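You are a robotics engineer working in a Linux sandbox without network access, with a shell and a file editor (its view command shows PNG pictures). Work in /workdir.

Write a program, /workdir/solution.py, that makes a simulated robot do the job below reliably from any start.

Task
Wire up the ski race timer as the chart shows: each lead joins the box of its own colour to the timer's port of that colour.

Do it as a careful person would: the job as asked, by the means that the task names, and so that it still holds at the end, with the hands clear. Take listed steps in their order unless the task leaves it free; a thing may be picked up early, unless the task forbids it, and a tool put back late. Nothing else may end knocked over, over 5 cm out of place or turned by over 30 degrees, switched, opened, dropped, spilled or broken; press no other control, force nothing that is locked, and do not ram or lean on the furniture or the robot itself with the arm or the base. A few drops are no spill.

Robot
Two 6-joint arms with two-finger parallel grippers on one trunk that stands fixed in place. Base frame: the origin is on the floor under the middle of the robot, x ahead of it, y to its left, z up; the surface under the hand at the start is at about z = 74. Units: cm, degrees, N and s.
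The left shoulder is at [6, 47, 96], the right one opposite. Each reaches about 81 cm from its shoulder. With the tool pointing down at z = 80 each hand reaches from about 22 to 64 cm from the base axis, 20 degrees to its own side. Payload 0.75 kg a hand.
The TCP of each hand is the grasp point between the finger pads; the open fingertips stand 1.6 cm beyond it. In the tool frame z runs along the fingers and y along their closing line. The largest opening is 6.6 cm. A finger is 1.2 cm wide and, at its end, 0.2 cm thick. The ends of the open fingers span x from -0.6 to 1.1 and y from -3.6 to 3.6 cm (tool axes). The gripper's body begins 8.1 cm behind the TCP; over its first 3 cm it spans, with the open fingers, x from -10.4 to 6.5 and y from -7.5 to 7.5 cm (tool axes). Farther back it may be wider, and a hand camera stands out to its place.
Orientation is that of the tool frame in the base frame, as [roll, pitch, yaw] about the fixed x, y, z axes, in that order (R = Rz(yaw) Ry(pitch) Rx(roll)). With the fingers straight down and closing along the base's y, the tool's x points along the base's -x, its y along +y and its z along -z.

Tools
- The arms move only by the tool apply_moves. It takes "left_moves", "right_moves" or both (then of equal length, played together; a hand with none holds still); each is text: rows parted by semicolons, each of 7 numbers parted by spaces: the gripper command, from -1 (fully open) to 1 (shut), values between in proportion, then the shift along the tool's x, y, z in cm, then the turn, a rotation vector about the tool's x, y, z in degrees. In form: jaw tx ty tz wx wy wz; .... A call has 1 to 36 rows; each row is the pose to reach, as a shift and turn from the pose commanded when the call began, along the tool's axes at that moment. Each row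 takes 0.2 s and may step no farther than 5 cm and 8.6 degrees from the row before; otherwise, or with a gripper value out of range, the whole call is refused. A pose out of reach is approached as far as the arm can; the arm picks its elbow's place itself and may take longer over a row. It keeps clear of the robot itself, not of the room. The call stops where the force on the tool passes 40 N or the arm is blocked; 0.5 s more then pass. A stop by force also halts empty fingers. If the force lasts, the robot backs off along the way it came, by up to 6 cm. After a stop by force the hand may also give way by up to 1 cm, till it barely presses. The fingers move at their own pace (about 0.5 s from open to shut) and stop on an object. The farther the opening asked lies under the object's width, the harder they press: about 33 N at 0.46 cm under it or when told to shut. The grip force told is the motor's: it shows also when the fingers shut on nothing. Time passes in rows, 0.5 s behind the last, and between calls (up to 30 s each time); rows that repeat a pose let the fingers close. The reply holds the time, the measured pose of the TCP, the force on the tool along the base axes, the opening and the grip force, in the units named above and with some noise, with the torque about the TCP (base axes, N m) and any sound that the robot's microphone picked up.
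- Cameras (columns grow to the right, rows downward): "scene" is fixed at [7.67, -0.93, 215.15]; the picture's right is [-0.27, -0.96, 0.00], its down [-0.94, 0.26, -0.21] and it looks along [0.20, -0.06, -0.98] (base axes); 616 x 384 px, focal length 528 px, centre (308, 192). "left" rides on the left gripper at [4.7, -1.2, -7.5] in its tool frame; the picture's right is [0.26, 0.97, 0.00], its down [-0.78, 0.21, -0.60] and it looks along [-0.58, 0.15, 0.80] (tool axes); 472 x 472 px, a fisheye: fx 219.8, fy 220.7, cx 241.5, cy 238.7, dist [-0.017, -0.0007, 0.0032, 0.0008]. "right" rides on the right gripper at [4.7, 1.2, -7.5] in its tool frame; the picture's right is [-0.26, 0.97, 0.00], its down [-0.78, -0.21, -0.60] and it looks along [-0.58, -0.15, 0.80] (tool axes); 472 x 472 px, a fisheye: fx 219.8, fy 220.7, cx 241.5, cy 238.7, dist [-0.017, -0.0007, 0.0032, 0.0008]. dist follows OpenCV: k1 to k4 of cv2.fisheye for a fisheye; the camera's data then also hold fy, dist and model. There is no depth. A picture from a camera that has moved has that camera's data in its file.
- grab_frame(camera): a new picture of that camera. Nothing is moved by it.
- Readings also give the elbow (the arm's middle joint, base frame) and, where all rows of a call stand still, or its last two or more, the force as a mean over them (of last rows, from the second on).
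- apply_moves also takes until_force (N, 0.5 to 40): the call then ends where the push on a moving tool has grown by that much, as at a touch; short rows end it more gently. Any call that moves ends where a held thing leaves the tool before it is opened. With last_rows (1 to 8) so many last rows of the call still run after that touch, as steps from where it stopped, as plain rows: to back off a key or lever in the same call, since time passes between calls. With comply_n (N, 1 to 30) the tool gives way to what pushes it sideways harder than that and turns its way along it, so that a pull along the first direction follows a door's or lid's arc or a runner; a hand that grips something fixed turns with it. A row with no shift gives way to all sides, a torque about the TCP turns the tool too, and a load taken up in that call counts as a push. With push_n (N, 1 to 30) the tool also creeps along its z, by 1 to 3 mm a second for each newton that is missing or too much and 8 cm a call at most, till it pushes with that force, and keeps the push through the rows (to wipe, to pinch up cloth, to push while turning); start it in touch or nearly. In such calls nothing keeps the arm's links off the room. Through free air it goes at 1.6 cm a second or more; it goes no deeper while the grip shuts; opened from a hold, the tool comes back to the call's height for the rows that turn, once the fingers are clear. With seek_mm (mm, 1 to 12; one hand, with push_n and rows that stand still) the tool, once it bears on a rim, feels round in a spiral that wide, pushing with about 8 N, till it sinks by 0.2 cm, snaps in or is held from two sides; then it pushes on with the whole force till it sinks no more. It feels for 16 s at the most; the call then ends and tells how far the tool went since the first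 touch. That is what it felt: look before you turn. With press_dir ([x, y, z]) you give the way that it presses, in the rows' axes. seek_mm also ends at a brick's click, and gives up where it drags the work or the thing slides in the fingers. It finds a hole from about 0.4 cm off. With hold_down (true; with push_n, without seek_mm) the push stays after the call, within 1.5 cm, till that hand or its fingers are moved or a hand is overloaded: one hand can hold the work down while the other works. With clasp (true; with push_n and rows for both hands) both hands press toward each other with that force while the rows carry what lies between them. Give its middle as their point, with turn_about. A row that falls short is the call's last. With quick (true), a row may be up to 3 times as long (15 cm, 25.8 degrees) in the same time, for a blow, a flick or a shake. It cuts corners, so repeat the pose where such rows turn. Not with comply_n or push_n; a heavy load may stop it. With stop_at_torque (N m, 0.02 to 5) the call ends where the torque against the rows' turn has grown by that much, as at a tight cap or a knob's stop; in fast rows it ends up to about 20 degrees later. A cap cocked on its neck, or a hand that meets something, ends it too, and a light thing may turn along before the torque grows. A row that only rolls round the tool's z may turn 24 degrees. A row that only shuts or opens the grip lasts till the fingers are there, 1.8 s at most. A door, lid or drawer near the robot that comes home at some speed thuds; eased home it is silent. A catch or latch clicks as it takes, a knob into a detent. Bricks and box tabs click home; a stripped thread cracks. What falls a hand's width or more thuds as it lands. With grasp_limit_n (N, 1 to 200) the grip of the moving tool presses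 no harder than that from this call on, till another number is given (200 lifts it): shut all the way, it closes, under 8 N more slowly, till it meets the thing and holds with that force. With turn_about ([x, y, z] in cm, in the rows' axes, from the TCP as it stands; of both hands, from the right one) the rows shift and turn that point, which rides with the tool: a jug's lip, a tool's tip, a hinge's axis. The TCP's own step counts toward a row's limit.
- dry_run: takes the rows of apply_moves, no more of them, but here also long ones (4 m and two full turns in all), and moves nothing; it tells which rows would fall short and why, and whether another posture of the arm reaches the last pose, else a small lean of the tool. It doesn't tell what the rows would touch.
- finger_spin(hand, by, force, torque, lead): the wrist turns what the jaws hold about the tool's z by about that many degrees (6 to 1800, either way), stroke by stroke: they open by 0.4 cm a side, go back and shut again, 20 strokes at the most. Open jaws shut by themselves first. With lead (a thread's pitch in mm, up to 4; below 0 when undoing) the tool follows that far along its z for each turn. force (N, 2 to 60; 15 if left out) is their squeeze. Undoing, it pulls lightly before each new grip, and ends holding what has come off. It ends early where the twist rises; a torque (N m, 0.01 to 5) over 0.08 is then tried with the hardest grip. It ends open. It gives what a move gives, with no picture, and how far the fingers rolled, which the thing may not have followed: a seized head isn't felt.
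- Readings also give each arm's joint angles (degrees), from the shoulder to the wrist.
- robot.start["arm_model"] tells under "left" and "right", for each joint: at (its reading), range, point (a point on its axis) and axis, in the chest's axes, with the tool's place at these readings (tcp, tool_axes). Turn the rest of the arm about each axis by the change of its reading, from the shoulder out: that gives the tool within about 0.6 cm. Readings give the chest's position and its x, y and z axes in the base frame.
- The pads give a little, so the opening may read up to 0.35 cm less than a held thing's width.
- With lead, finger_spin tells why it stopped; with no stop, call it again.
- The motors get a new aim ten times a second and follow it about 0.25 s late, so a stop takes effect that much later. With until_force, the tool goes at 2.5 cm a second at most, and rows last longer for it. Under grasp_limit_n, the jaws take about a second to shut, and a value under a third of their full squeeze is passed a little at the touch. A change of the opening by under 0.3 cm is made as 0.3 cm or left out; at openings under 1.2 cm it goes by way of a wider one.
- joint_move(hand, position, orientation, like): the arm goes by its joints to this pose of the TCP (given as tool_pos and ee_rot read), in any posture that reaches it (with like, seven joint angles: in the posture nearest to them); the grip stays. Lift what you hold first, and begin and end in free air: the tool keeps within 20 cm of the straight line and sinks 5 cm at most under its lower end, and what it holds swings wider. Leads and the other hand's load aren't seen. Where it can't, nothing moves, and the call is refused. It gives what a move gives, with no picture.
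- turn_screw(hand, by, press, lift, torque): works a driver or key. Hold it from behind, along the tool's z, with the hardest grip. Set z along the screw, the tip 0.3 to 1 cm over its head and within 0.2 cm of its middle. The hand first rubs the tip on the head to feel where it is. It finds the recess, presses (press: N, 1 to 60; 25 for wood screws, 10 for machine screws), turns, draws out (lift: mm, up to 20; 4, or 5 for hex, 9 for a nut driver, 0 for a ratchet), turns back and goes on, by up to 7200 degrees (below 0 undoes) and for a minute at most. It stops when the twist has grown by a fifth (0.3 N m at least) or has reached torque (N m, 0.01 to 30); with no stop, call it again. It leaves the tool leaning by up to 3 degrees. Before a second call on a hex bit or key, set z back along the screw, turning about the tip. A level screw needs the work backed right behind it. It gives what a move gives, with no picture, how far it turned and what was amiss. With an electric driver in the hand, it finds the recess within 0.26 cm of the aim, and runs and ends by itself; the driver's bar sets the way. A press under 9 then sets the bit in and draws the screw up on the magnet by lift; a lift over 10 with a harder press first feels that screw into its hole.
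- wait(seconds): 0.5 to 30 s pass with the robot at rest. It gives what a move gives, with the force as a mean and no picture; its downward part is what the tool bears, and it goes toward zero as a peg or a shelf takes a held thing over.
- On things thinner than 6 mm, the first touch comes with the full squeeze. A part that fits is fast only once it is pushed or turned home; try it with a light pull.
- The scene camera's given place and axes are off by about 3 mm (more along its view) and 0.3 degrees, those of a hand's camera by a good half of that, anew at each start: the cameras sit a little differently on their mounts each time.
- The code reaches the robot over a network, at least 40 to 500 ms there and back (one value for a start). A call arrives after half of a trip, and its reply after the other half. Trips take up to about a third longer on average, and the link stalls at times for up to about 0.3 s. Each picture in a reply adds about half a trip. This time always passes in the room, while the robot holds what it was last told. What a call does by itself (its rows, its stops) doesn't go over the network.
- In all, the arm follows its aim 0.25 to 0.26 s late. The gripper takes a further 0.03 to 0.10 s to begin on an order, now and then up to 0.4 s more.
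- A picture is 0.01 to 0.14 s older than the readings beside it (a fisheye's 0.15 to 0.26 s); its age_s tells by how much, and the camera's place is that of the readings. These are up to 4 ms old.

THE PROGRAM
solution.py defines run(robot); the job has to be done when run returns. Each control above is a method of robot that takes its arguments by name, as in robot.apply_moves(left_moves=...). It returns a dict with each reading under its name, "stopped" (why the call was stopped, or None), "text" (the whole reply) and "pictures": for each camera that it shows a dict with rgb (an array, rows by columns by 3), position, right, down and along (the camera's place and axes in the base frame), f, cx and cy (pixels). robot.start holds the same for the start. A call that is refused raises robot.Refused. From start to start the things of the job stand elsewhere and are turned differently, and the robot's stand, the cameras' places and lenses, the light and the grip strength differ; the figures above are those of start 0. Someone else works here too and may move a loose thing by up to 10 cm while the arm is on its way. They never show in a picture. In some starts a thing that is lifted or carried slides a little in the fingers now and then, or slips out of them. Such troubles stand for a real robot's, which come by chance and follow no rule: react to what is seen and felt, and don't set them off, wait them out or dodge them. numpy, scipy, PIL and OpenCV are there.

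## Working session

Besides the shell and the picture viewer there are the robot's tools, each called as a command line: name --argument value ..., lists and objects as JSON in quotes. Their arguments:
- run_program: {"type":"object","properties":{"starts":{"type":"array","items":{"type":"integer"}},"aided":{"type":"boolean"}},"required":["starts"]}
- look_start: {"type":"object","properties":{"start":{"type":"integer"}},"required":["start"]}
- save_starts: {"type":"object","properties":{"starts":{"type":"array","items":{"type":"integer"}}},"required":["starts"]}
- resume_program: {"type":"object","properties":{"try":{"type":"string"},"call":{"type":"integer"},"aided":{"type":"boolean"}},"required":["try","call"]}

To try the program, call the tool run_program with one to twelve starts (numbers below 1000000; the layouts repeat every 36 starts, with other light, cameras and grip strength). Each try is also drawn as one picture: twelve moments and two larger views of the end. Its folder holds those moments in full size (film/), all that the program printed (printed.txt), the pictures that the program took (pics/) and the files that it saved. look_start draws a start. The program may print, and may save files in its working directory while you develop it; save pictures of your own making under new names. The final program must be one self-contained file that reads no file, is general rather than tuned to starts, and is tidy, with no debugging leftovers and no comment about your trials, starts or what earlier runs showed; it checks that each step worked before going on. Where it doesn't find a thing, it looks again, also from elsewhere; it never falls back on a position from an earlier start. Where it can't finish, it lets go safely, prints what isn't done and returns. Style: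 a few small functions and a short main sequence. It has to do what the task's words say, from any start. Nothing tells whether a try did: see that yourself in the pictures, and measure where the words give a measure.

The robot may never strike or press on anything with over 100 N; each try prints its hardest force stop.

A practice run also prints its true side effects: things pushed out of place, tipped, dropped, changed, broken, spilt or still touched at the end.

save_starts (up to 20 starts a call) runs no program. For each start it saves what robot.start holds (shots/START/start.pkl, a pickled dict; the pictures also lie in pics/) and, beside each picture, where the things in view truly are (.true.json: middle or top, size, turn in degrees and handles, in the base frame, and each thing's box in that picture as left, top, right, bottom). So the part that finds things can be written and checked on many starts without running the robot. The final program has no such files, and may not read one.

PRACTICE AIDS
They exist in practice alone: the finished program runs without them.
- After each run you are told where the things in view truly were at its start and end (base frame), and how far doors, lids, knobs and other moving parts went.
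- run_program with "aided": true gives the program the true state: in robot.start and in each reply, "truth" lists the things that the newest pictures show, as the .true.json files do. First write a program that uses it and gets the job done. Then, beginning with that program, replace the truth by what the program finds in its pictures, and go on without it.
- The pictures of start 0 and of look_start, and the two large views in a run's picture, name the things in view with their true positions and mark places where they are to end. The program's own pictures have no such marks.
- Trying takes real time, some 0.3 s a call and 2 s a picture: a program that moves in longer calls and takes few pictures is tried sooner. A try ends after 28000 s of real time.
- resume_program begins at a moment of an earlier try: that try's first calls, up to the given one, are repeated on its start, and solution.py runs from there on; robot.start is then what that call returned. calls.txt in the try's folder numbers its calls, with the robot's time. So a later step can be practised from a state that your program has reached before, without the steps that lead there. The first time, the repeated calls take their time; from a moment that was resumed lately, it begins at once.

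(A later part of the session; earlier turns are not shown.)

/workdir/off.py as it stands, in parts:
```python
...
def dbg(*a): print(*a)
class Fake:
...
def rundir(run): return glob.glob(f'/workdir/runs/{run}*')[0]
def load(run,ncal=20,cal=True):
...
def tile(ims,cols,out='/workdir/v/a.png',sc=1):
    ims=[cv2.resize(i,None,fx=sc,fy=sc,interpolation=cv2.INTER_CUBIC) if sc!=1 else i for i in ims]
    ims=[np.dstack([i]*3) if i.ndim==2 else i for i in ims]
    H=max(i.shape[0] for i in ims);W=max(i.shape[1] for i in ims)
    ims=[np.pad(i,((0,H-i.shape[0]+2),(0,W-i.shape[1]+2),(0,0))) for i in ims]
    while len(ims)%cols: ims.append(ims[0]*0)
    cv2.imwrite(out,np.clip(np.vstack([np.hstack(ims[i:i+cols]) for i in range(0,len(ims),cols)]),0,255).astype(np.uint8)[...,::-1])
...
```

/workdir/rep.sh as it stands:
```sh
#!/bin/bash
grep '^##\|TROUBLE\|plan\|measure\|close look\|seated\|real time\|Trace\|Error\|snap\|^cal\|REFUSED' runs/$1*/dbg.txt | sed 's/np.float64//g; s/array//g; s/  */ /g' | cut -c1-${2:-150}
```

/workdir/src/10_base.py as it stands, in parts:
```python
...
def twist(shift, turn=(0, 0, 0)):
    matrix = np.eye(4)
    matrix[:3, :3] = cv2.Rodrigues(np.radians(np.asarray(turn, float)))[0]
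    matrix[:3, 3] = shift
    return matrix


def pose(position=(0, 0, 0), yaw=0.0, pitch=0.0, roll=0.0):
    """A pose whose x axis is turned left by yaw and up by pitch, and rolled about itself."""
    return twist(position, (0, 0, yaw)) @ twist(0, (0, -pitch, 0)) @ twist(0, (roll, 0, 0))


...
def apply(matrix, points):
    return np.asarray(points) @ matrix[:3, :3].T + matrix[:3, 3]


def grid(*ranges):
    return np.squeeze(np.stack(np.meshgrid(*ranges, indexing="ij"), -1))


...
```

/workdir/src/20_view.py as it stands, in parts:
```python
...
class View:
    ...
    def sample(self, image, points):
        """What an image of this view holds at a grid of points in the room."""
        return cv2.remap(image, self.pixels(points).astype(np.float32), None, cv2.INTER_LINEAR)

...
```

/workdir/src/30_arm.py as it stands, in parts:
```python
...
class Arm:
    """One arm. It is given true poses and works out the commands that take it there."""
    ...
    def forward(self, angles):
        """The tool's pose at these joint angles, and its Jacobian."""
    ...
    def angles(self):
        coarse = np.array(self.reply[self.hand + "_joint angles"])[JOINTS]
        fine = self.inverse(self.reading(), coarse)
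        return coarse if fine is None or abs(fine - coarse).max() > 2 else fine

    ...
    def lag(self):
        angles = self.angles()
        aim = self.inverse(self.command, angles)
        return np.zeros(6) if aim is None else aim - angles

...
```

```bash
cd /workdir && cat > maps.py <<'E'
from off import *
import re
arms,views,lg=load(sys.argv[1])
lines=[l for l in open(rundir(sys.argv[1])+'/dbg.txt') if l.startswith('##')]
items=[(int(re.search(r'\) (\d+) ',l).group(1)),re.sub(r"[(),']",'',l[3:l.index(')')])) for l in lines]
lo,hi=int(sys.argv[2]),int(sys.argv[3]);items=items[lo:hi]
def rgbmap(vs,xs=(16,58),ys=(-52,52),z=75.0,cell=0.17):
    pts=grid(np.arange(*xs,cell),np.arange(*ys,cell),z);tot=0;ws=1e-12
    for v in vs:
        ray=v.pose[:3,3]-pts;w=v.sample(v.arm.unhidden,pts)*np.maximum(ray[...,2],0)/norm(ray,axis=-1)**4
        w=(w*1e4)**8
        tot=tot+v.sample(v.rgb,pts)*w[...,None];ws=ws+w*1.0+1e-60
    return (tot/(ws-1e-12))[::-1,::-1]
ims=[]
for n,t in items:
    vs=[v for v in views if v.n<=n][-2:]
    im=rgbmap(vs).astype(np.uint8).copy();cv2.putText(im,f'{n} {t}',(3,240),0,.6,(255,255,255),2);ims.append(im)
tile(ims,3)
E
python3 maps.py 020_start0 0 15
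```

```text
0.6057354301572618Traceback (most recent call last):
  File "/workdir/maps.py", line 17, in <module>
    im=rgbmap(vs).astype(np.uint8).copy();cv2.putText(im,f'{n} {t}',(3,240),0,.6,(255,255,255),2);ims.append(im)
       ~~~~~~^^^^
  File "/workdir/maps.py", line 13, in rgbmap
    return (tot/(ws-1e-12))[::-1,::-1]
            ~~~^^~~~~~~~~~
ValueError: operands could not be broadcast together with shapes (248,612,3) (248,612) 
```

View /workdir/v/a.png

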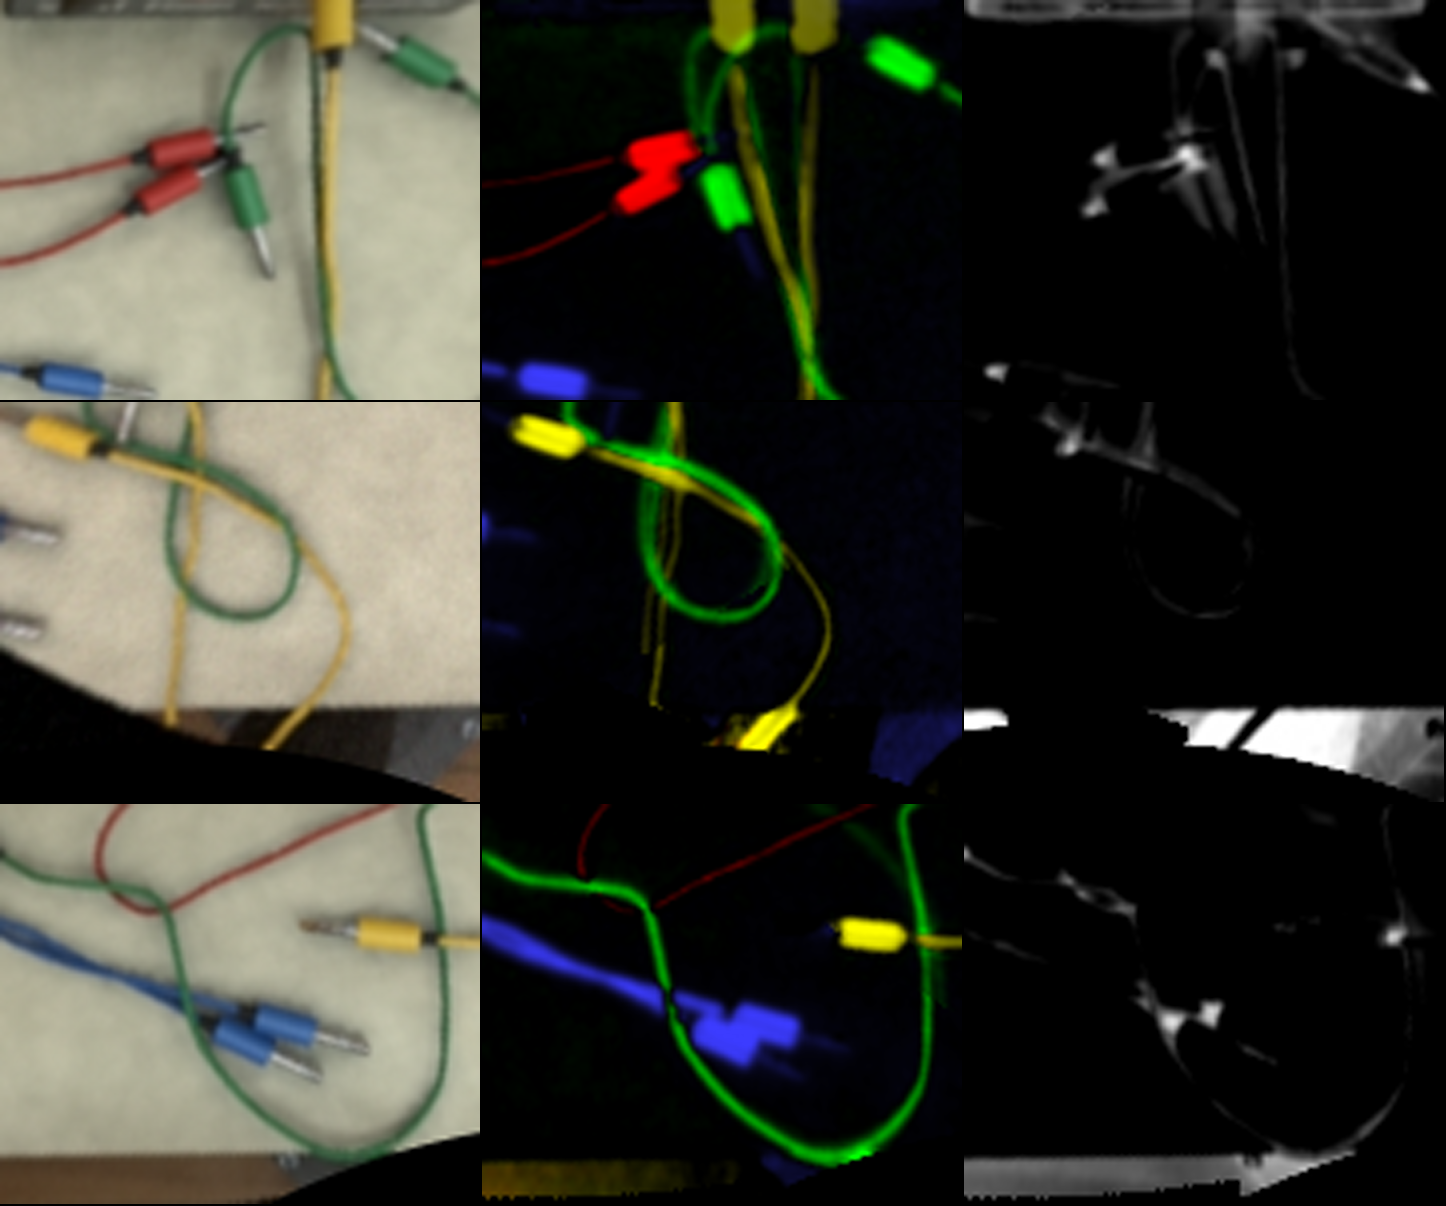

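```bash
cd /workdir && sed -i 's|return (tot/(ws-1e-12))|return (tot/ws[...,None])|; s|tot=0;ws=1e-12|tot=0;ws=1e-60|' maps.py && python3 maps.py 020_start0 0 15
```

```text
(no output)
```

View /workdir/v/a.png

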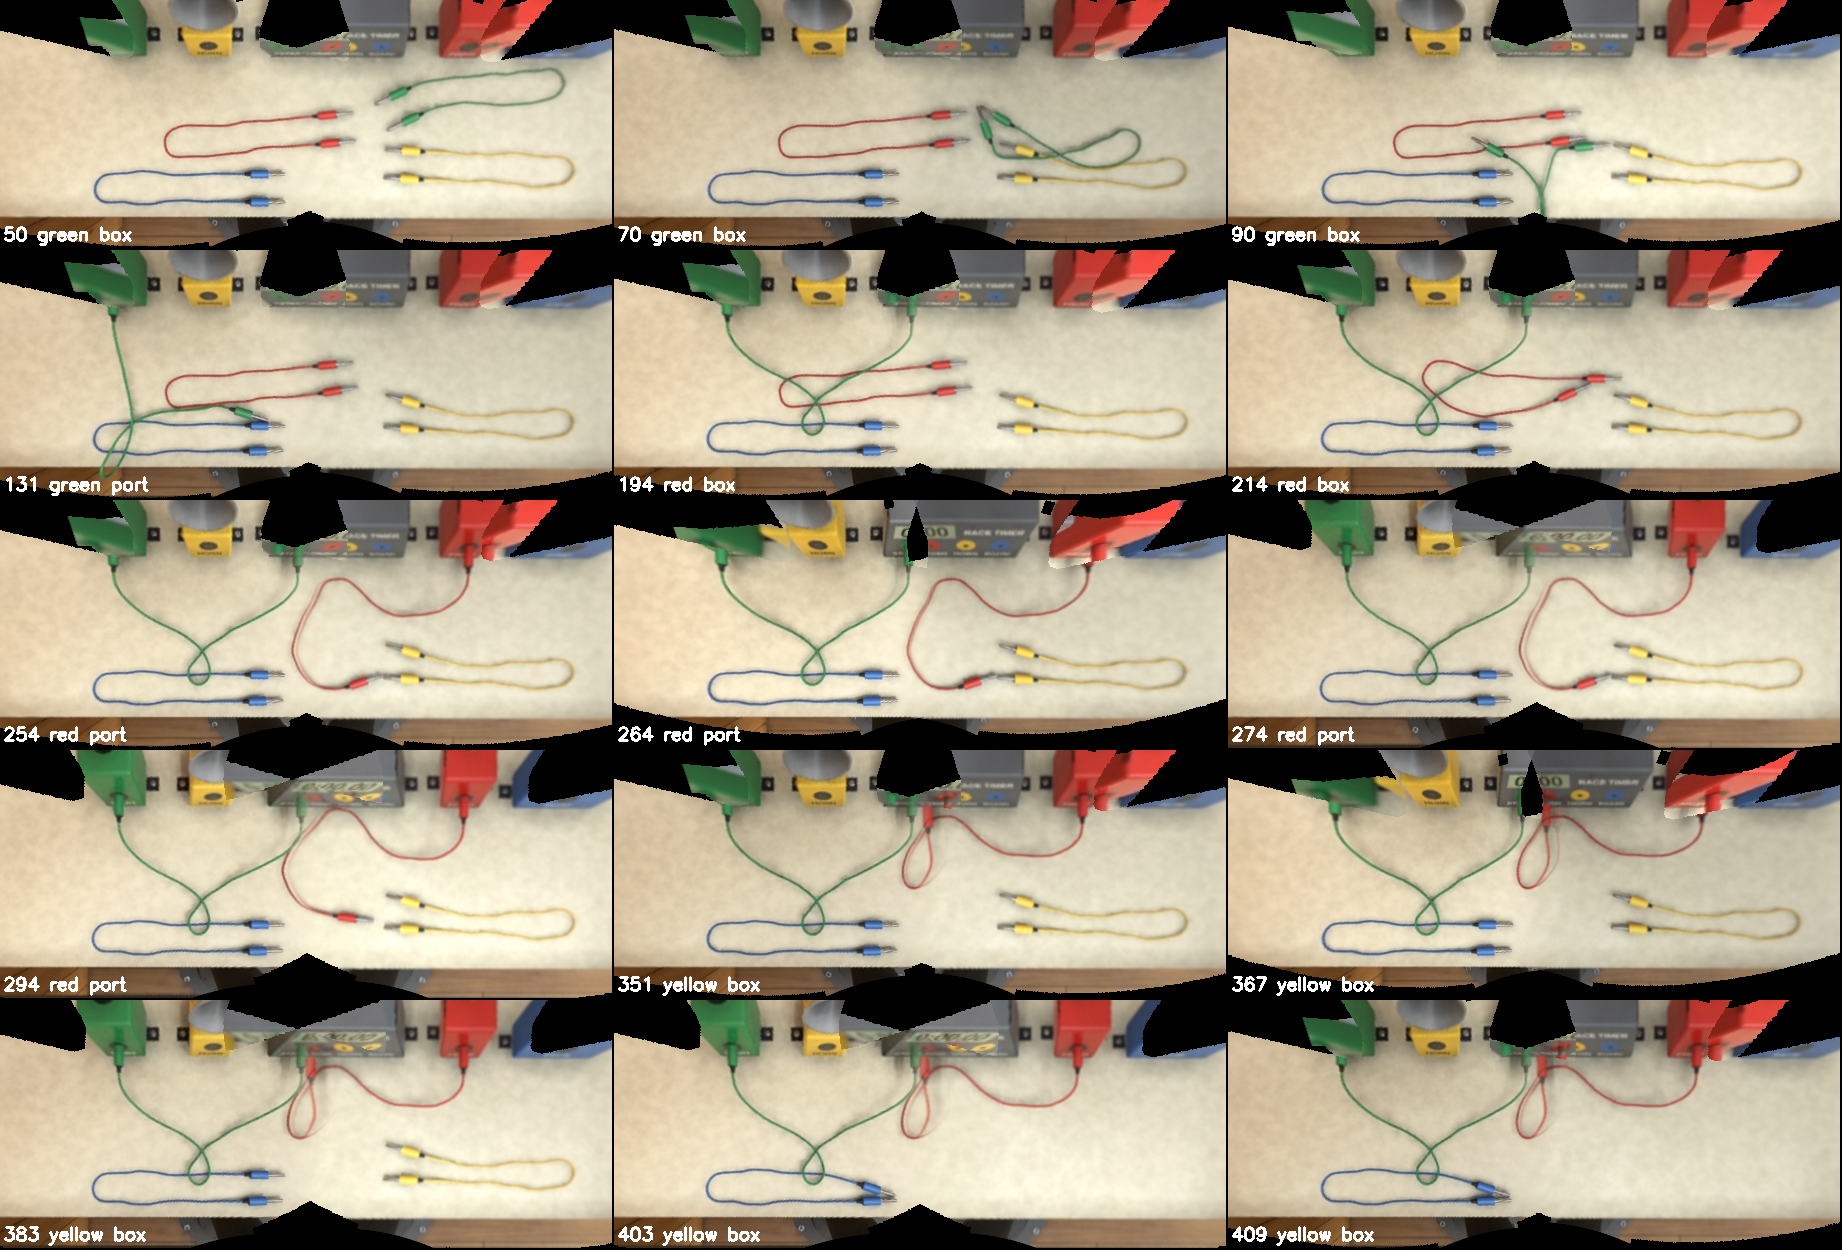

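```bash
cd /workdir && sed -n '/measure 141/,/seated 186/p;/measure 304/,/TROUBLE the right hand holds no plug 377/p' runs/020_start0/dbg.txt | sed 's/  */ /g; s/stopped: stopped in//; s/(the readings are from after the stop)//' | cut -c1-135; python3 - <<'E'
import pickle
st,lg=pickle.load(open('/workdir/runs/020_start0/log.pkl','rb'))
for n,(nm,kw,r) in enumerate(lg):
    if isinstance(r,dict) and r.get('heard'): print(n+1,r['heard'],end='; ')
for n in (358,374,344): print(n,lg[n-1][1],lg[n-1][2]['stopped'],lg[n-1][2]['right_tool_pos'],lg[n-1][2]['right_width'])
E
```

```text
 measure 141 0.44 held [ 0.01 0.1 -0.23] [ 0. -3.15 0.09] socket [ 0. -0.04 -0.14] q [ 60.98 41.51 76.28 -21.74 54. 66.6 ]
 near -3.5 [-3.48 0.28 1.02]
 near -2.2 [-2.4 0.02 0.46]
 near -1.4 [-1.7 -0.02 0.26]
 near -0.9 [-0.94 0.13 0.18]
 near -0.5 [-0.5 -0.1 0.13]
 trail 146 [-0.07 -2.1 -0.7 -0.19 -0.09 0.07] [ 0.13 -0.52 0.07 -0.28 0.12 0.27]
 touch -0.15 [-0.16 -0.06 0.19] [-6.2, 9.6, 1.2]
 touch 0.2 [ 0.18 -0.09 0.24] [-6.8, 9.8, 1.3]
 touch 0.5 [ 0.25 -0.09 0.19] [-10.2, 11.5, 2.5]
 sweep 150 0.15 [0.76 0.09 0.25] [-1.9, 2.4, 0.5]
 push 151 8 [1.01 0.1 0.26] [ 0.06 -0.3 -0.24] [-12.4, 7.1, -0.6] 1.33 None
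 push 152 12 [1.11 0.11 0.26] [ 0.05 -0.2 -0.45] [-13.8, 1.8, 0.0] 1.33 None
 push 153 16 [1.23 0.13 0.27] [ 0.04 -0.2 -0.55] [-21.1, 6.9, 0.5] 1.33 None
 push 154 20 [1.25 0.12 0.25] [ 0.15 0.1 -0.53] [-28.7, 8.9, 1.0] 1.33 None
 push 155 24 [1.26 0.13 0.24] [ 0.24 0.2 -0.49] [-33.2, 9.3, 0.9] 1.33 None
 push 156 28 [1.25 0.13 0.25] [ 0.33 0.19 -0.45] [-34.3, 10.5, 0.7] 1.33 None
 push 157 32 [1.26 0.12 0.25] [ 0.42 0.18 -0.51] [-36.4, 8.9, -0.4] 1.33 None
 call 158 apply_moves  row 2 (left hand): the force on the tool passed its limit at 40 N ; the commanded pose is now the measured one
 push 158 36 [1.29 0.06 0.2 ] [ 0.5 0.08 -0.46] [3.8, -8.6, 2.4] 1.33 None
 push 159 36 [1.64 0.12 0.24] [ 0.8 -0.16 -0.68] [-37.9, 11.2, -1.5] 1.33 None
 push 160 36 [1.84 0.09 0.24] [ 0.95 -0.37 -0.79] [-37.4, 10.0, -1.4] 1.33 None
 push 161 36 [2.05 0.07 0.23] [ 1.18 -0.6 -0.85] [-33.3, 3.8, -0.5] 1.33 None
 push 162 36 [2.08 0.07 0.23] [ 1.17 -0.6 -0.86] [-35.0, 6.3, -0.9] 1.33 None
 call 163 apply_moves  row 3 (left hand): the force on the tool passed its limit at 40 N ; the commanded pose is now the measured one
 push 163 36 [2.13 0. 0.17] [ 1.16 -0.8 -0.75] [2.4, -4.9, 0.3] 1.33 None
 push 164 36 [2.19 0.1 0.19] [ 1.24 -0.81 -0.8 ] [-31.3, 1.6, -1.1] 1.33 None
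 push 165 36 [2.22 0.1 0.19] [ 1.24 -0.81 -0.8 ] [-35.8, 8.7, -1.6] 1.33 None
 push 166 36 [2.47 0.08 0.24] [ 1.44 -1.24 -0.95] [-32.2, 4.6, -3.0] 1.33 None
 seated 171 0.43 2.56 [-1.94 0.09 0.02] [-0. -0.19 -0.43]
 push 177 8 [ 2.59 -0.11 0.02] [-0.18 -0.17 -0.64] [-14.6, 6.8, 3.5] 1.33 None
 push 178 12 [ 2.59 -0.13 0.01] [-0.26 0.04 -0.8 ] [-19.8, 9.5, 2.6] 1.33 None
 push 179 16 [ 2.7 -0.12 0.02] [-0.09 0.13 -0.91] [-23.1, 9.8, 1.6] 1.33 None
 push 180 20 [ 2.89 -0.14 0.01] [-0.02 0.22 -1.08] [-24.9, 4.8, 0.2] 1.33 None
 push 181 24 [ 3.08 -0.14 0.02] [-0.04 0.12 -1.18] [-25.7, 6.1, -0.3] 1.33 snap
 seated 186 0.43 3.11 [-1.39 0.07 0.01] [ 0. 0.12 -0.21]
 measure 304 0.4 held [0.13 0.1 0.05] [-0. -0.03 -0.59] socket [-0. 0.03 -0.07] q [ 63.84 51.16 57.64 -20.16 62.63 65.92]
 near -3.5 [-3.48 -0. 1.24]
 near -2.2 [-2.17 0.24 0.46]
 near -1.4 [-1.41 -0.12 0.4 ]
 near -0.9 [-0.84 -0.25 0.23]
 near -0.5 [-0.52 -0.15 0.18]
 trail 309 [-0.13 -2.37 -0.64 -0.29 -0.12 0.05] [ 0.23 -0.6 -0.03 0. 0.13 0.08]
 touch -0.15 [-0.2 -0.02 0.11] [-6.8, 13.7, 1.7]
 touch 0.2 [ 0.16 -0.04 0.14] [-4.9, 9.5, 0.9]
 touch 0.5 [ 0.41 -0.06 0.2 ] [-7.4, 13.5, 0.5]
 sweep 313 0.15 [ 0.74 -0.04 0.21] [-1.1, -5.0, 1.5]
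 push 314 8 [ 0.84 -0.04 0.22] [ 0.35 -0.19 -1.09] [-8.9, 4.2, -0.1] 1.33 None
 push 315 12 [ 1.08 -0.02 0.24] [ 0.25 -0.18 -1.15] [-16.5, 9.7, -0.7] 1.33 None
 push 316 16 [1.3 0.01 0.26] [-0.02 -0.16 -1.21] [-15.6, 0.7, -1.9] 1.33 None
 push 317 20 [ 1.39 -0. 0.26] [-0.03 -0.17 -1.41] [-21.6, 5.0, -0.8] 1.33 None
 push 318 24 [1.42 0.01 0.27] [-0.03 -0.16 -1.31] [-21.5, 2.2, -0.7] 1.33 None
 push 319 28 [ 1.58 -0.03 0.3 ] [-0.06 -0.36 -1.41] [-28.6, 10.1, -1.3] 1.33 None
 push 320 32 [ 1.69 -0.03 0.31] [-0.15 -0.45 -1.27] [-34.4, 11.6, -1.2] 1.33 None
 call 321 apply_moves  row 3 (left hand): the arm was blocked; the commanded pose is now the measured one
 push 321 36 [ 1.78 -0.11 0.33] [ 0. -0.76 -1.07] [3.2, -4.3, -1.0] 1.33 None
 call 322 apply_moves  row 5 (left hand): the arm was blocked; the commanded pose is now the measured one
 push 322 36 [ 2.03 -0.1 0.33] [-0.04 -1.26 -0.96] [4.0, -5.7, -0.8] 1.33 None
 push 323 36 [ 2.34 -0.03 0.38] [-0.1 -1.67 -1.24] [-29.4, 4.8, -3.4] 1.33 None
 push 324 36 [ 2.38 -0.1 0.33] [-0.19 -1.77 -1.28] [1.4, -7.2, 2.8] 1.33 None
 push 325 36 [ 2.38 -0.1 0.32] [-0.19 -1.77 -1.28] [2.2, -6.4, 2.4] 1.33 None
 push 326 36 [ 2.38 -0.1 0.33] [-0.19 -1.77 -1.28] [-3.5, 1.2, 1.5] 1.33 None
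 push 327 36 [ 2.38 -0.1 0.33] [-0.19 -1.77 -1.28] [-3.2, 1.0, 0.1] 1.33 None
 push 328 36 [ 2.38 -0.1 0.33] [-0.2 -1.77 -1.38] [-3.4, 2.3, 0.7] 1.33 None
 push 329 36 [ 2.38 -0.1 0.32] [-0.2 -1.77 -1.38] [-4.4, 1.6, 1.1] 1.33 None
 seated 334 0.51 1.39 [-3.11 -0.13 -0.07] [ 0. -0.34 0.41]
 push 340 8 [-4.27 -3.77 -1.26] [-0.13 2.17 -4.29] [2.2, -3.8, -0.3] 0.0 None
 call 344 apply_moves  row 3 (left hand): the force on the tool passed its limit at 40 N  (hand on the robot's body); the commanded pos
 TROUBLE the left arm did not get to its goal 345
## ('yellow', 'box') 351 [(0.73, 32.3, -17.8, 70), (0.73, 27.5, -17.8, 90), (0.25, 28.9, -17.0, 180), (0.19, 30.7, -18.2, -20)] ['left'
 plan right yellow [ 27.5 -17.8] (30, 0, 0) (array([32.3, 11. ]), 90)
 close look 353 1.24 0.56 [ 27.5 -17.8 74.7] [ 27.59 -17.45 74.71] 90 87 pitch 1.1
 descend 3.5 [-0.09 -0.01 -0.05]
 descend 2.4 [-0.43 -0.29 -0.04]
 descend 1.7 [-0.14 -0.01 -0.03]
 down [ 0.2 -0.07 -0.27] [-8.8, -13.0, 22.3]
 call 358 apply_moves  row 1 (right hand): the force on the tool passed its limit at 40 N ; the commanded pose is now the measured one
 width 2.23 358
 TROUBLE the right hand holds no plug 361
## ('yellow', 'box') 367 [(0.81, 27.7, -17.8, 90), (0.73, 32.1, -18.2, 70), (0.19, 29.1, -17.0, 180), (0.17, 26.3, -18.6, 0)] ['left']
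 plan right yellow [ 27.7 -17.8] (30, 0, 0) (array([32.3, 11. ]), 90)
 close look 369 1.3 0.55 [ 27.7 -17.8 74.7] [ 27.65 -17.46 74.69] 90 87 pitch 1.2
 descend 3.5 [-0.01 0.03 -0.01]
 descend 2.4 [-0.08 0. 0.06]
 descend 1.7 [0.11 0.04 0.02]
 down [-0.02 -0.19 -0.18] [-9.9, -17.3, 22.8]
 call 374 apply_moves  row 1 (right hand): the force on the tool passed its limit at 54 N ; the commanded pose is now the measured one
 width 2.3 374
 TROUBLE the right hand holds no plug 377
118 snap; 181 snap; 241 snap; 392 thud; 395 thud; 529 snap; 595 snap; 631 snap; 358 {'right_moves': '1.0000 -0.0000 -0.0000 -0.0000 -0.0000 0.0000 -0.0000;1.0000 -0.0000 -0.0000 -0.0000 -0.0000 0.0000 -0.0000;1.0000 -0.0000 -0.0000 -0.0000 -0.0000 0.0000 -0.0000'} stopped in row 1 (right hand): the force on the tool passed its limit at 40 N (the readings are from after the stop); the commanded pose is now the measured one [28.14, -18.64, 75.81] 2.23
374 {'right_moves': '1.0000 -0.0000 -0.0000 -0.0000 0.0000 -0.0000 -0.0000;1.0000 -0.0000 -0.0000 -0.0000 0.0000 -0.0000 -0.0000;1.0000 -0.0000 -0.0000 -0.0000 0.0000 -0.0000 -0.0000'} stopped in row 1 (right hand): the force on the tool passed its limit at 54 N (the readings are from after the stop); the commanded pose is now the measured one [28.23, -18.32, 75.84] 2.3
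344 {'left_moves': '0.2424 -0.3167 -0.1758 -3.2333 0.3757 -0.1043 -0.1858;0.2424 -0.4358 -0.1553 -5.7310 0.4689 -0.1553 -0.2934;0.2424 -1.6953 -0.3145 -8.0530 0.7204 -0.5127 -0.5687;0.2424 -2.6696 -0.2307 -10.1131 0.6312 -0.5565 -0.7061;0.2424 -3.6434 -0.1460 -12.1730 0.6860 -0.6057 -0.8996;0.2424 -3.6434 -0.1460 -12.1730 0.6860 -0.6057 -0.8996'} stopped in row 3 (left hand): the force on the tool passed its limit at 40 N (the readings are from after the stop) (hand on the robot's body); the commanded pose is now the measured one [31.49, -37.64, 101.24] 6.53
```

```bash
cd /workdir && python3 maps.py 020_start2 0 15; ./rep.sh 020_start2 120 | grep -v "no yellow plug\|(0.0" | head -70
```

```text
0.6472243540547454
cal 0.6472243540547454 [-0.87 -0.36 -0.05 0.87 1.36 0.64 0.01 0.12 -0.12 -0.01 0.08 0.05] [ 1.43 -0.22 -0.23 -2.67 -1.17
## ('green', 'box') 50 [(0.95, 42.1, -9.6, 110), (0.92, 37.5, -11.0, 110), (0.25, 38.7, -10.2, -170), (0.23, 43.5, -13.8
 plan right green [42.1 -9.6] (-10, -12, 0) (([32.3, -3. ]), 0)
 close look 52 1.33 0.48 [42.1 -9.6 75.07] [42.1 -9.62 75.04] 110 108 pitch -0.0
## ('green', 'box') 70 [(1.13, 32.3, -3.2, 0), (0.91, 33.7, -9.8, -30), (0.33, 26.1, -3.6, 160), (0.25, 30.1, -7.8, 150)
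 plan left green [32.3 -3.2] (30, 0, 0) None
 close look 72 1.59 0.47 [32.3 -3.2 75.07] [32.45 -3.21 75.01] 0 0 pitch -1.4
 call 78 apply_moves stopped: stopped in row 5 (left hand): the held thing left the tool; the commanded pose is now the 
 TROUBLE the left arm did not get to its goal 81
## ('green', 'box') 87 [(1.06, 31.3, -2.8, 10), (0.99, 33.7, -9.8, -30), (0.34, 27.3, -3.4, -170), (0.26, 29.9, -7.6, 15
 plan left green [31.3 -2.8] (30, 0, 0) None
 close look 89 1.34 0.5 [31.3 -2.8 75.07] [31.55 -2.79 75.02] 10 7 pitch -1.1
 measure 97 0.39 held [ 0.06 -0.11 -0.02] [ 0. 2.66 -0.09] socket [-0. -0.01 0.02] q [ 29.55 9.27 133.36 -34.49 27.49 55
 call 111 apply_moves stopped: stopped in row 3 (left hand): the force on the tool passed its limit at 40 N (the reading
 push 116 32 [ 3.6 0.12 -0.03] [-1.46 -0.15 0.85] [-35.9, 2.0, 3.0] 1.33 snap
 seated 121 0.4 3.07 [-1.43 -0.03 0.05] [ 0. -0.66 0.02]
## ('green', 'port') 129 [(0.93, 33.3, -2.6, -80), (0.54, 47.7, 39.2, 100), (0.47, 44.7, 38.8, 180), (0.39, 23.1, 25.4, 
 plan left green [33.3 -2.6] (30, 0, 0) None
 close look 131 1.35 0.49 [33.3 -2.6 75.07] [33.36 -2.71 75.03] -80 -81 pitch 0.2
 measure 139 0.44 held [ 0.02 -0.09 -0.04] [-0.01 -1.08 -0.58] socket [ 0. -0.1 -0.02] q [ 57.62 34.4 89.09 -20.69 46.94
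 push 160 36 [3.21 0.24 0.27] [ 0.22 -1.33 0.21] [-35.8, 4.2, -2.9] 1.34 snap
 seated 165 0.4 3.02 [-1.48 0.07 -0.01] [ 0. 0.17 -0.25]
## ('red', 'box') 173 [(0.88, 41.1, 2.8, -90), (0.82, 36.5, 2.6, -90), (0.2, 39.7, 3.2, 10), (0.19, 43.5, -20.6, 90)] ['
 plan right yellow [ 43.3 -20.6] (-10, -24, 0) (([ 34.3, -21. ]), 90)
 close look 175 1.33 0.52 [ 43.3 -20.6 75.07] [ 43.36 -20.4 75.05] 90 91 pitch -0.7
## ('red', 'box') 193 [(0.86, 41.1, 2.8, -90), (0.83, 36.5, 2.6, -90), (0.2, 39.7, 3.2, 10), (0.17, 42.5, 1.8, 170)] ['r
 plan left red [41.1 2.8] (30, 12, 0) (([ 38.3, -13. ]), -90)
 close look 195 1.32 0.51 [41.1 2.8 75.07] [41.14 2.67 75.05] -90 -88 pitch 0.6
## ('red', 'box') 213 [(0.98, 35.9, 1.2, -70), (0.9, 38.5, -12.8, -90), (0.18, 34.3, 5.2, 110), (0.18, 38.3, -20.8, 90)]
 plan right red [ 38.5 -12.8] (30, 0, 0) None
 close look 215 1.37 0.47 [ 38.5 -12.8 75.07] [ 38.56 -13.07 75.12] -90 -92 pitch 3.0
 measure 223 0.41 held [0.25 0.02 0.02] [-0.01 -5.54 -0.14] socket [ 0. 0.03 -0.01] q [ 43.45 18.96 116.82 -20.03 34.77 
 push 240 24 [ 3.3 -0.02 0.16] [-0.05 -1.61 -1.04] [-26.9, -4.1, -0.8] 1.33 snap
 seated 245 0.42 3.03 [-1.47 0.03 0.04] [-0. -0.36 -0.11]
## ('red', 'port') 253 [(1.17, 23.3, -2.2, -150), (0.37, 49.1, -21.6, 0), (0.2, 26.9, 0.0, 40), (0.19, 23.7, -3.6, 130)]
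 plan left red [23.3 -2.2] (30, 0, 0) None
 close look 255 1.34 0.52 [23.3 -2.2 75.07] [23.39 -2.19 75.02] -150 -147 pitch 0.1
 measure 263 0.4 held [ 0.04 -0.13 0.05] [-0.01 -1.04 -0.81] socket [ 0. -0.08 -0.02] q [ 60.9 42.51 74.24 -19.38 54.91 
 push 277 20 [2.96 0.1 0.12] [ 0.36 -0.11 -0.56] [-21.0, 5.2, -2.5] 1.34 snap
 seated 282 0.41 3.0 [-1.5 0.1 0.02] [ 0. 0.23 -0.26]
## ('yellow', 'box') 290 [(0.95, 34.3, -21.0, 100), (0.76, 38.1, -20.6, 90), (0.17, 39.5, -19.8, -170), (0.17, 37.7, -33
 plan right yellow [ 38.1 -20.6] (30, 0, 0) (([34.3, 3. ]), 30)
 close look 292 1.37 0.57 [ 38.1 -20.6 75.07] [ 38.16 -20.55 75.05] 90 91 pitch 0.5
## ('blue', 'box') 400 [(0.91, 26.1, 9.2, -100), (0.82, 32.3, 11.8, -110), (0.26, 33.7, 15.6, 70), (0.22, 26.7, 13.2, 80
 plan left blue [26.1 9.2] (30, 0, 0) (([30.3, -5. ]), -60)
 close look 402 1.23 0.46 [26.1 9.2 75.07] [26.08 9.14 75.04] -100 -97 pitch 0.3
## ('blue', 'box') 420 [(0.8, 30.1, -4.6, -70), (0.79, 32.5, 11.6, -120), (0.27, 28.3, -1.0, 120), (0.27, 34.5, 15.4, 60
 plan right blue [30.1 -4.6] (30, 0, 0) None
 close look 422 1.12 0.39 [30.1 -4.6 75.07] [30.3 -4.88 75.04] -70 -63 pitch 0.1
 measure 430 0.39 held [ 0.02 -0.01 -0.07] [ 0. -1.07 0.36] socket [0. 0.06 0.03] q [ 25.41 9.88 133.01 -30.42 29.6 54.7
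 call 446 apply_moves stopped: stopped in row 3 (right hand): the force on the tool passed its limit at 40 N (the readin
 call 449 apply_moves stopped: stopped in row 3 (right hand): the force on the tool passed its limit at 40 N (the readin
 push 449 36 [ 3.59 -0.16 0.2 ] [ 0.54 -1.15 -1.43] [-5.6, -0.2, 5.7] 1.34 snap
 seated 454 0.36 3.08 [-1.42 0.01 0.04] [-0. -0.56 -0.26]
## ('blue', 'port') 462 [(0.89, 32.9, 12.4, 70), (0.44, 48.7, -39.6, 70), (0.28, 45.1, -39.2, 170), (0.26, 31.1, 8.2, -1
 plan right blue [32.9 12.4] (30, 0, 0) None
 close look 464 1.18 0.43 [32.9 12.4 75.07] [32.89 12.44 75.05] 70 63 pitch -0.3
 call 473 apply_moves stopped: stopped in row 10 (right hand): the force on the tool passed its limit at 44 N (the readi
 TROUBLE the right arm did not get to its goal 479
## ('blue', 'port') 485 [(0.94, 32.5, 11.6, 80), (0.39, 48.7, -40.8, -70), (0.26, 45.3, -40.4, 170), (0.18, 31.7, 7.6, -
 plan right blue [32.5 11.6] (30, 0, 0) None
 close look 487 1.16 0.46 [32.5 11.6 75.07] [32.38 11.41 75.03] 80 79 pitch 0.7
 call 494 apply_moves stopped: stopped in row 13 (right hand): the force on the tool passed its limit at 41 N (the readi
 TROUBLE the right arm did not get to its goal 500
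## ('blue', 'port') 506 [(0.53, 32.3, 11.0, 80), (0.45, 48.5, -38.4, -70), (0.26, 44.9, -38.2, 170), (0.18, 41.5, -36.2,
 TROUBLE no blue plug lies where it can be grasped 506
## ('blue', 'port') 512 [(0.81, 32.3, 11.0, 80), (0.45, 48.7, -39.8, 80), (0.26, 45.3, -39.4, 170), (0.18, 31.3, 4.8, -1
 plan right blue [32.3 11. ] (30, 0, 0) (([36.3, 11. ]), 60)
 close look 514 0.97 0.41 [32.3 11. 75.07] [32.36 11.07 75.02] 80 79 pitch 1.0
## ('blue', 'port') 532 [(0.85, 36.1, 10.6, 70), (0.47, 48.7, -39.6, 80), (0.27, 45.3, -39.4, 170), (0.19, 32.5, -23.4, 
```

View /workdir/v/a.png

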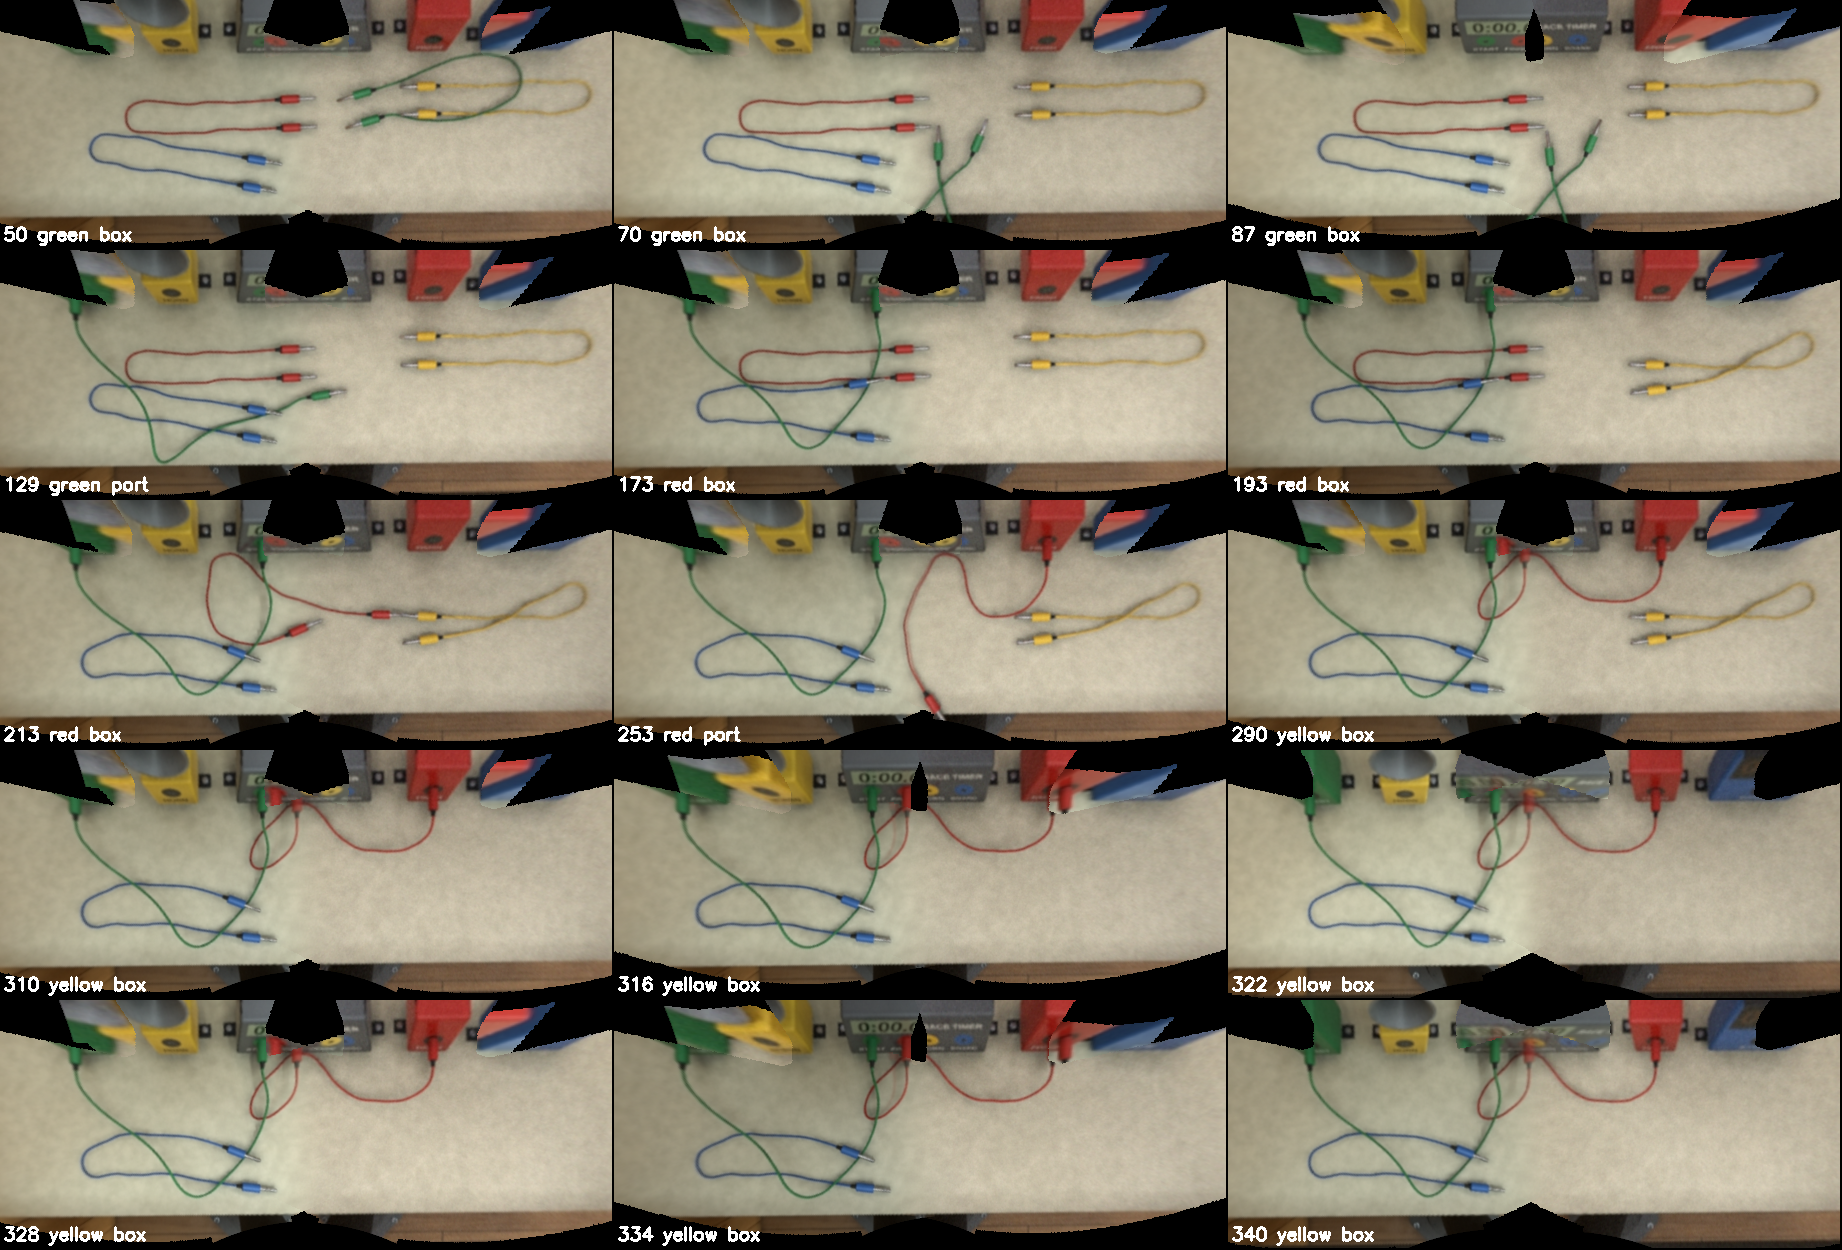

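```bash
cd /workdir && cat > w10.py <<'E'
from off import *
for run in sys.argv[1:]:
  st,lg=pickle.load(open(rundir(run)+'/log.pkl','rb'))
  for hand in('left','right'):
    a=Arm(Fake(st),hand);ok=False;D=[]
    for n,(nm,kw,r) in enumerate(lg):
        if nm=='grab_frame' or not isinstance(r,dict): continue
        a.reply=r
        for k in r:
            if 'out of reach' in k and hand in k and n<326: print(n+1,r[k])
        if nm=='joint_move':
            if kw['hand']==hand: ok=True;a.command=twist(kw['position'],Rotation.from_euler('xyz',kw['orientation'],degrees=True).as_rotvec(degrees=True))
            continue
        if hand+'_moves' in kw:
            rows=[[float(x) for x in row.split()] for row in kw[hand+'_moves'].split(';')]
            a.command=a.command@twist(rows[-1][1:4],rows[-1][4:])
            if r['stopped'] or 'out of reach' in r['text']: ok=False
            if ok:
                q=a.angles();T,J=a.forward(q);tau=np.array(r[hand+'_contact_force'])/100@J[:3]+np.array(r[hand+'_torque'])@J[3:]
                w=apply(T@inv(a.rest),a.points[4])-a.points[1]
                D.append([*a.lag(),*tau,np.hypot(w[0],w[1]),*q,np.hypot(*(T[:2,3]-a.points[1][:2]))])
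    D=np.array(D);print(run,hand,len(D))
    for j in range(6):
        A=np.c_[-D[:,6+j],np.ones(len(D))];c=np.linalg.lstsq(A,D[:,j],rcond=None)[0];res=D[:,j]-A@c
        A2=np.c_[A,D[:,12]-40];c2=np.linalg.lstsq(A2,D[:,j],rcond=None)[0]
        print('  J',j+1,'K %.2f sag %.2f res %.2f'%(1/c[0],c[1],res.std()),'| with reach: K %.2f sag %.2f slope %.3f res %.2f'%(1/c2[0],c2[1],c2[2],(D[:,j]-A2@c2).std()),'range',D[:,j].min().round(1),D[:,j].max().round(1))
E
python3 w10.py 020_start0 020_start2
```

```text
020_start0 left 256
  J 1 K 2.24 sag -0.07 res 0.35 | with reach: K 2.22 sag -0.08 slope 0.003 res 0.35 range -6.9 0.4
  J 2 K 10.14 sag -1.03 res 0.77 | with reach: K 7.86 sag -1.06 slope 0.022 res 0.73 range -3.2 0.2
  J 3 K 5.65 sag -0.33 res 0.33 | with reach: K 5.66 sag -0.33 slope -0.000 res 0.33 range -2.3 1.3
  J 4 K 1.42 sag -0.15 res 0.47 | with reach: K 1.46 sag -0.14 slope -0.007 res 0.47 range -3.2 1.2
  J 5 K -22.07 sag -0.12 res 0.33 | with reach: K -30.12 sag -0.12 slope 0.002 res 0.33 range -1.1 0.9
  J 6 K 0.51 sag 0.07 res 0.42 | with reach: K 0.55 sag 0.07 slope 0.002 res 0.42 range -1.3 2.2
020_start0 right 272
  J 1 K 2.49 sag 0.02 res 0.25 | with reach: K 2.48 sag 0.03 slope 0.006 res 0.25 range -5.3 0.8
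  J 2 K 4.72 sag -0.88 res 0.66 | with reach: K 5.03 sag -0.86 slope 0.017 res 0.64 range -3.5 0.5
  J 3 K 5.82 sag -0.20 res 0.37 | with reach: K 5.90 sag -0.21 slope -0.004 res 0.37 range -2.5 1.0
  J 4 K 1.65 sag -0.08 res 0.42 | with reach: K 1.62 sag -0.08 slope -0.007 res 0.41 range -2.6 1.0
  J 5 K 33.85 sag -0.07 res 0.35 | with reach: K 28.64 sag -0.07 slope 0.001 res 0.35 range -1.1 1.0
  J 6 K 0.51 sag 0.10 res 0.46 | with reach: K 0.56 sag 0.11 slope 0.005 res 0.46 range -1.3 2.2
020_start2 left 239
  J 1 K 2.18 sag -0.05 res 0.28 | with reach: K 2.17 sag -0.06 slope 0.003 res 0.28 range -6.0 0.6
  J 2 K 8.83 sag -0.96 res 0.89 | with reach: K 6.01 sag -0.99 slope 0.041 res 0.78 range -3.2 0.3
  J 3 K 5.69 sag -0.39 res 0.47 | with reach: K 5.74 sag -0.39 slope -0.001 res 0.47 range -3.0 1.1
  J 4 K 1.58 sag -0.05 res 0.45 | with reach: K 1.64 sag -0.03 slope -0.016 res 0.41 range -2.9 1.8
  J 5 K -12.88 sag -0.12 res 0.35 | with reach: K -16.90 sag -0.12 slope 0.004 res 0.35 range -1.1 1.2
  J 6 K 0.59 sag 0.10 res 0.44 | with reach: K 0.82 sag 0.09 slope 0.008 res 0.43 range -2.0 1.0
020_start2 right 276
  J 1 K 2.43 sag -0.03 res 0.32 | with reach: K 2.40 sag -0.04 slope 0.013 res 0.29 range -4.2 0.7
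  J 2 K 5.13 sag -1.25 res 0.92 | with reach: K 5.01 sag -1.30 slope 0.033 res 0.85 range -4.2 0.5
  J 3 K 6.21 sag -0.15 res 0.40 | with reach: K 6.29 sag -0.14 slope -0.002 res 0.40 range -2.7 1.1
  J 4 K 1.34 sag -0.37 res 0.65 | with reach: K 1.33 sag -0.36 slope -0.008 res 0.64 range -3.3 0.9
  J 5 K 83.85 sag -0.26 res 0.34 | with reach: K 22.39 sag -0.25 slope 0.007 res 0.34 range -1.1 0.8
  J 6 K 0.30 sag 0.19 res 0.62 | with reach: K 0.34 sag 0.18 slope 0.008 res 0.62 range -1.2 2.7
```

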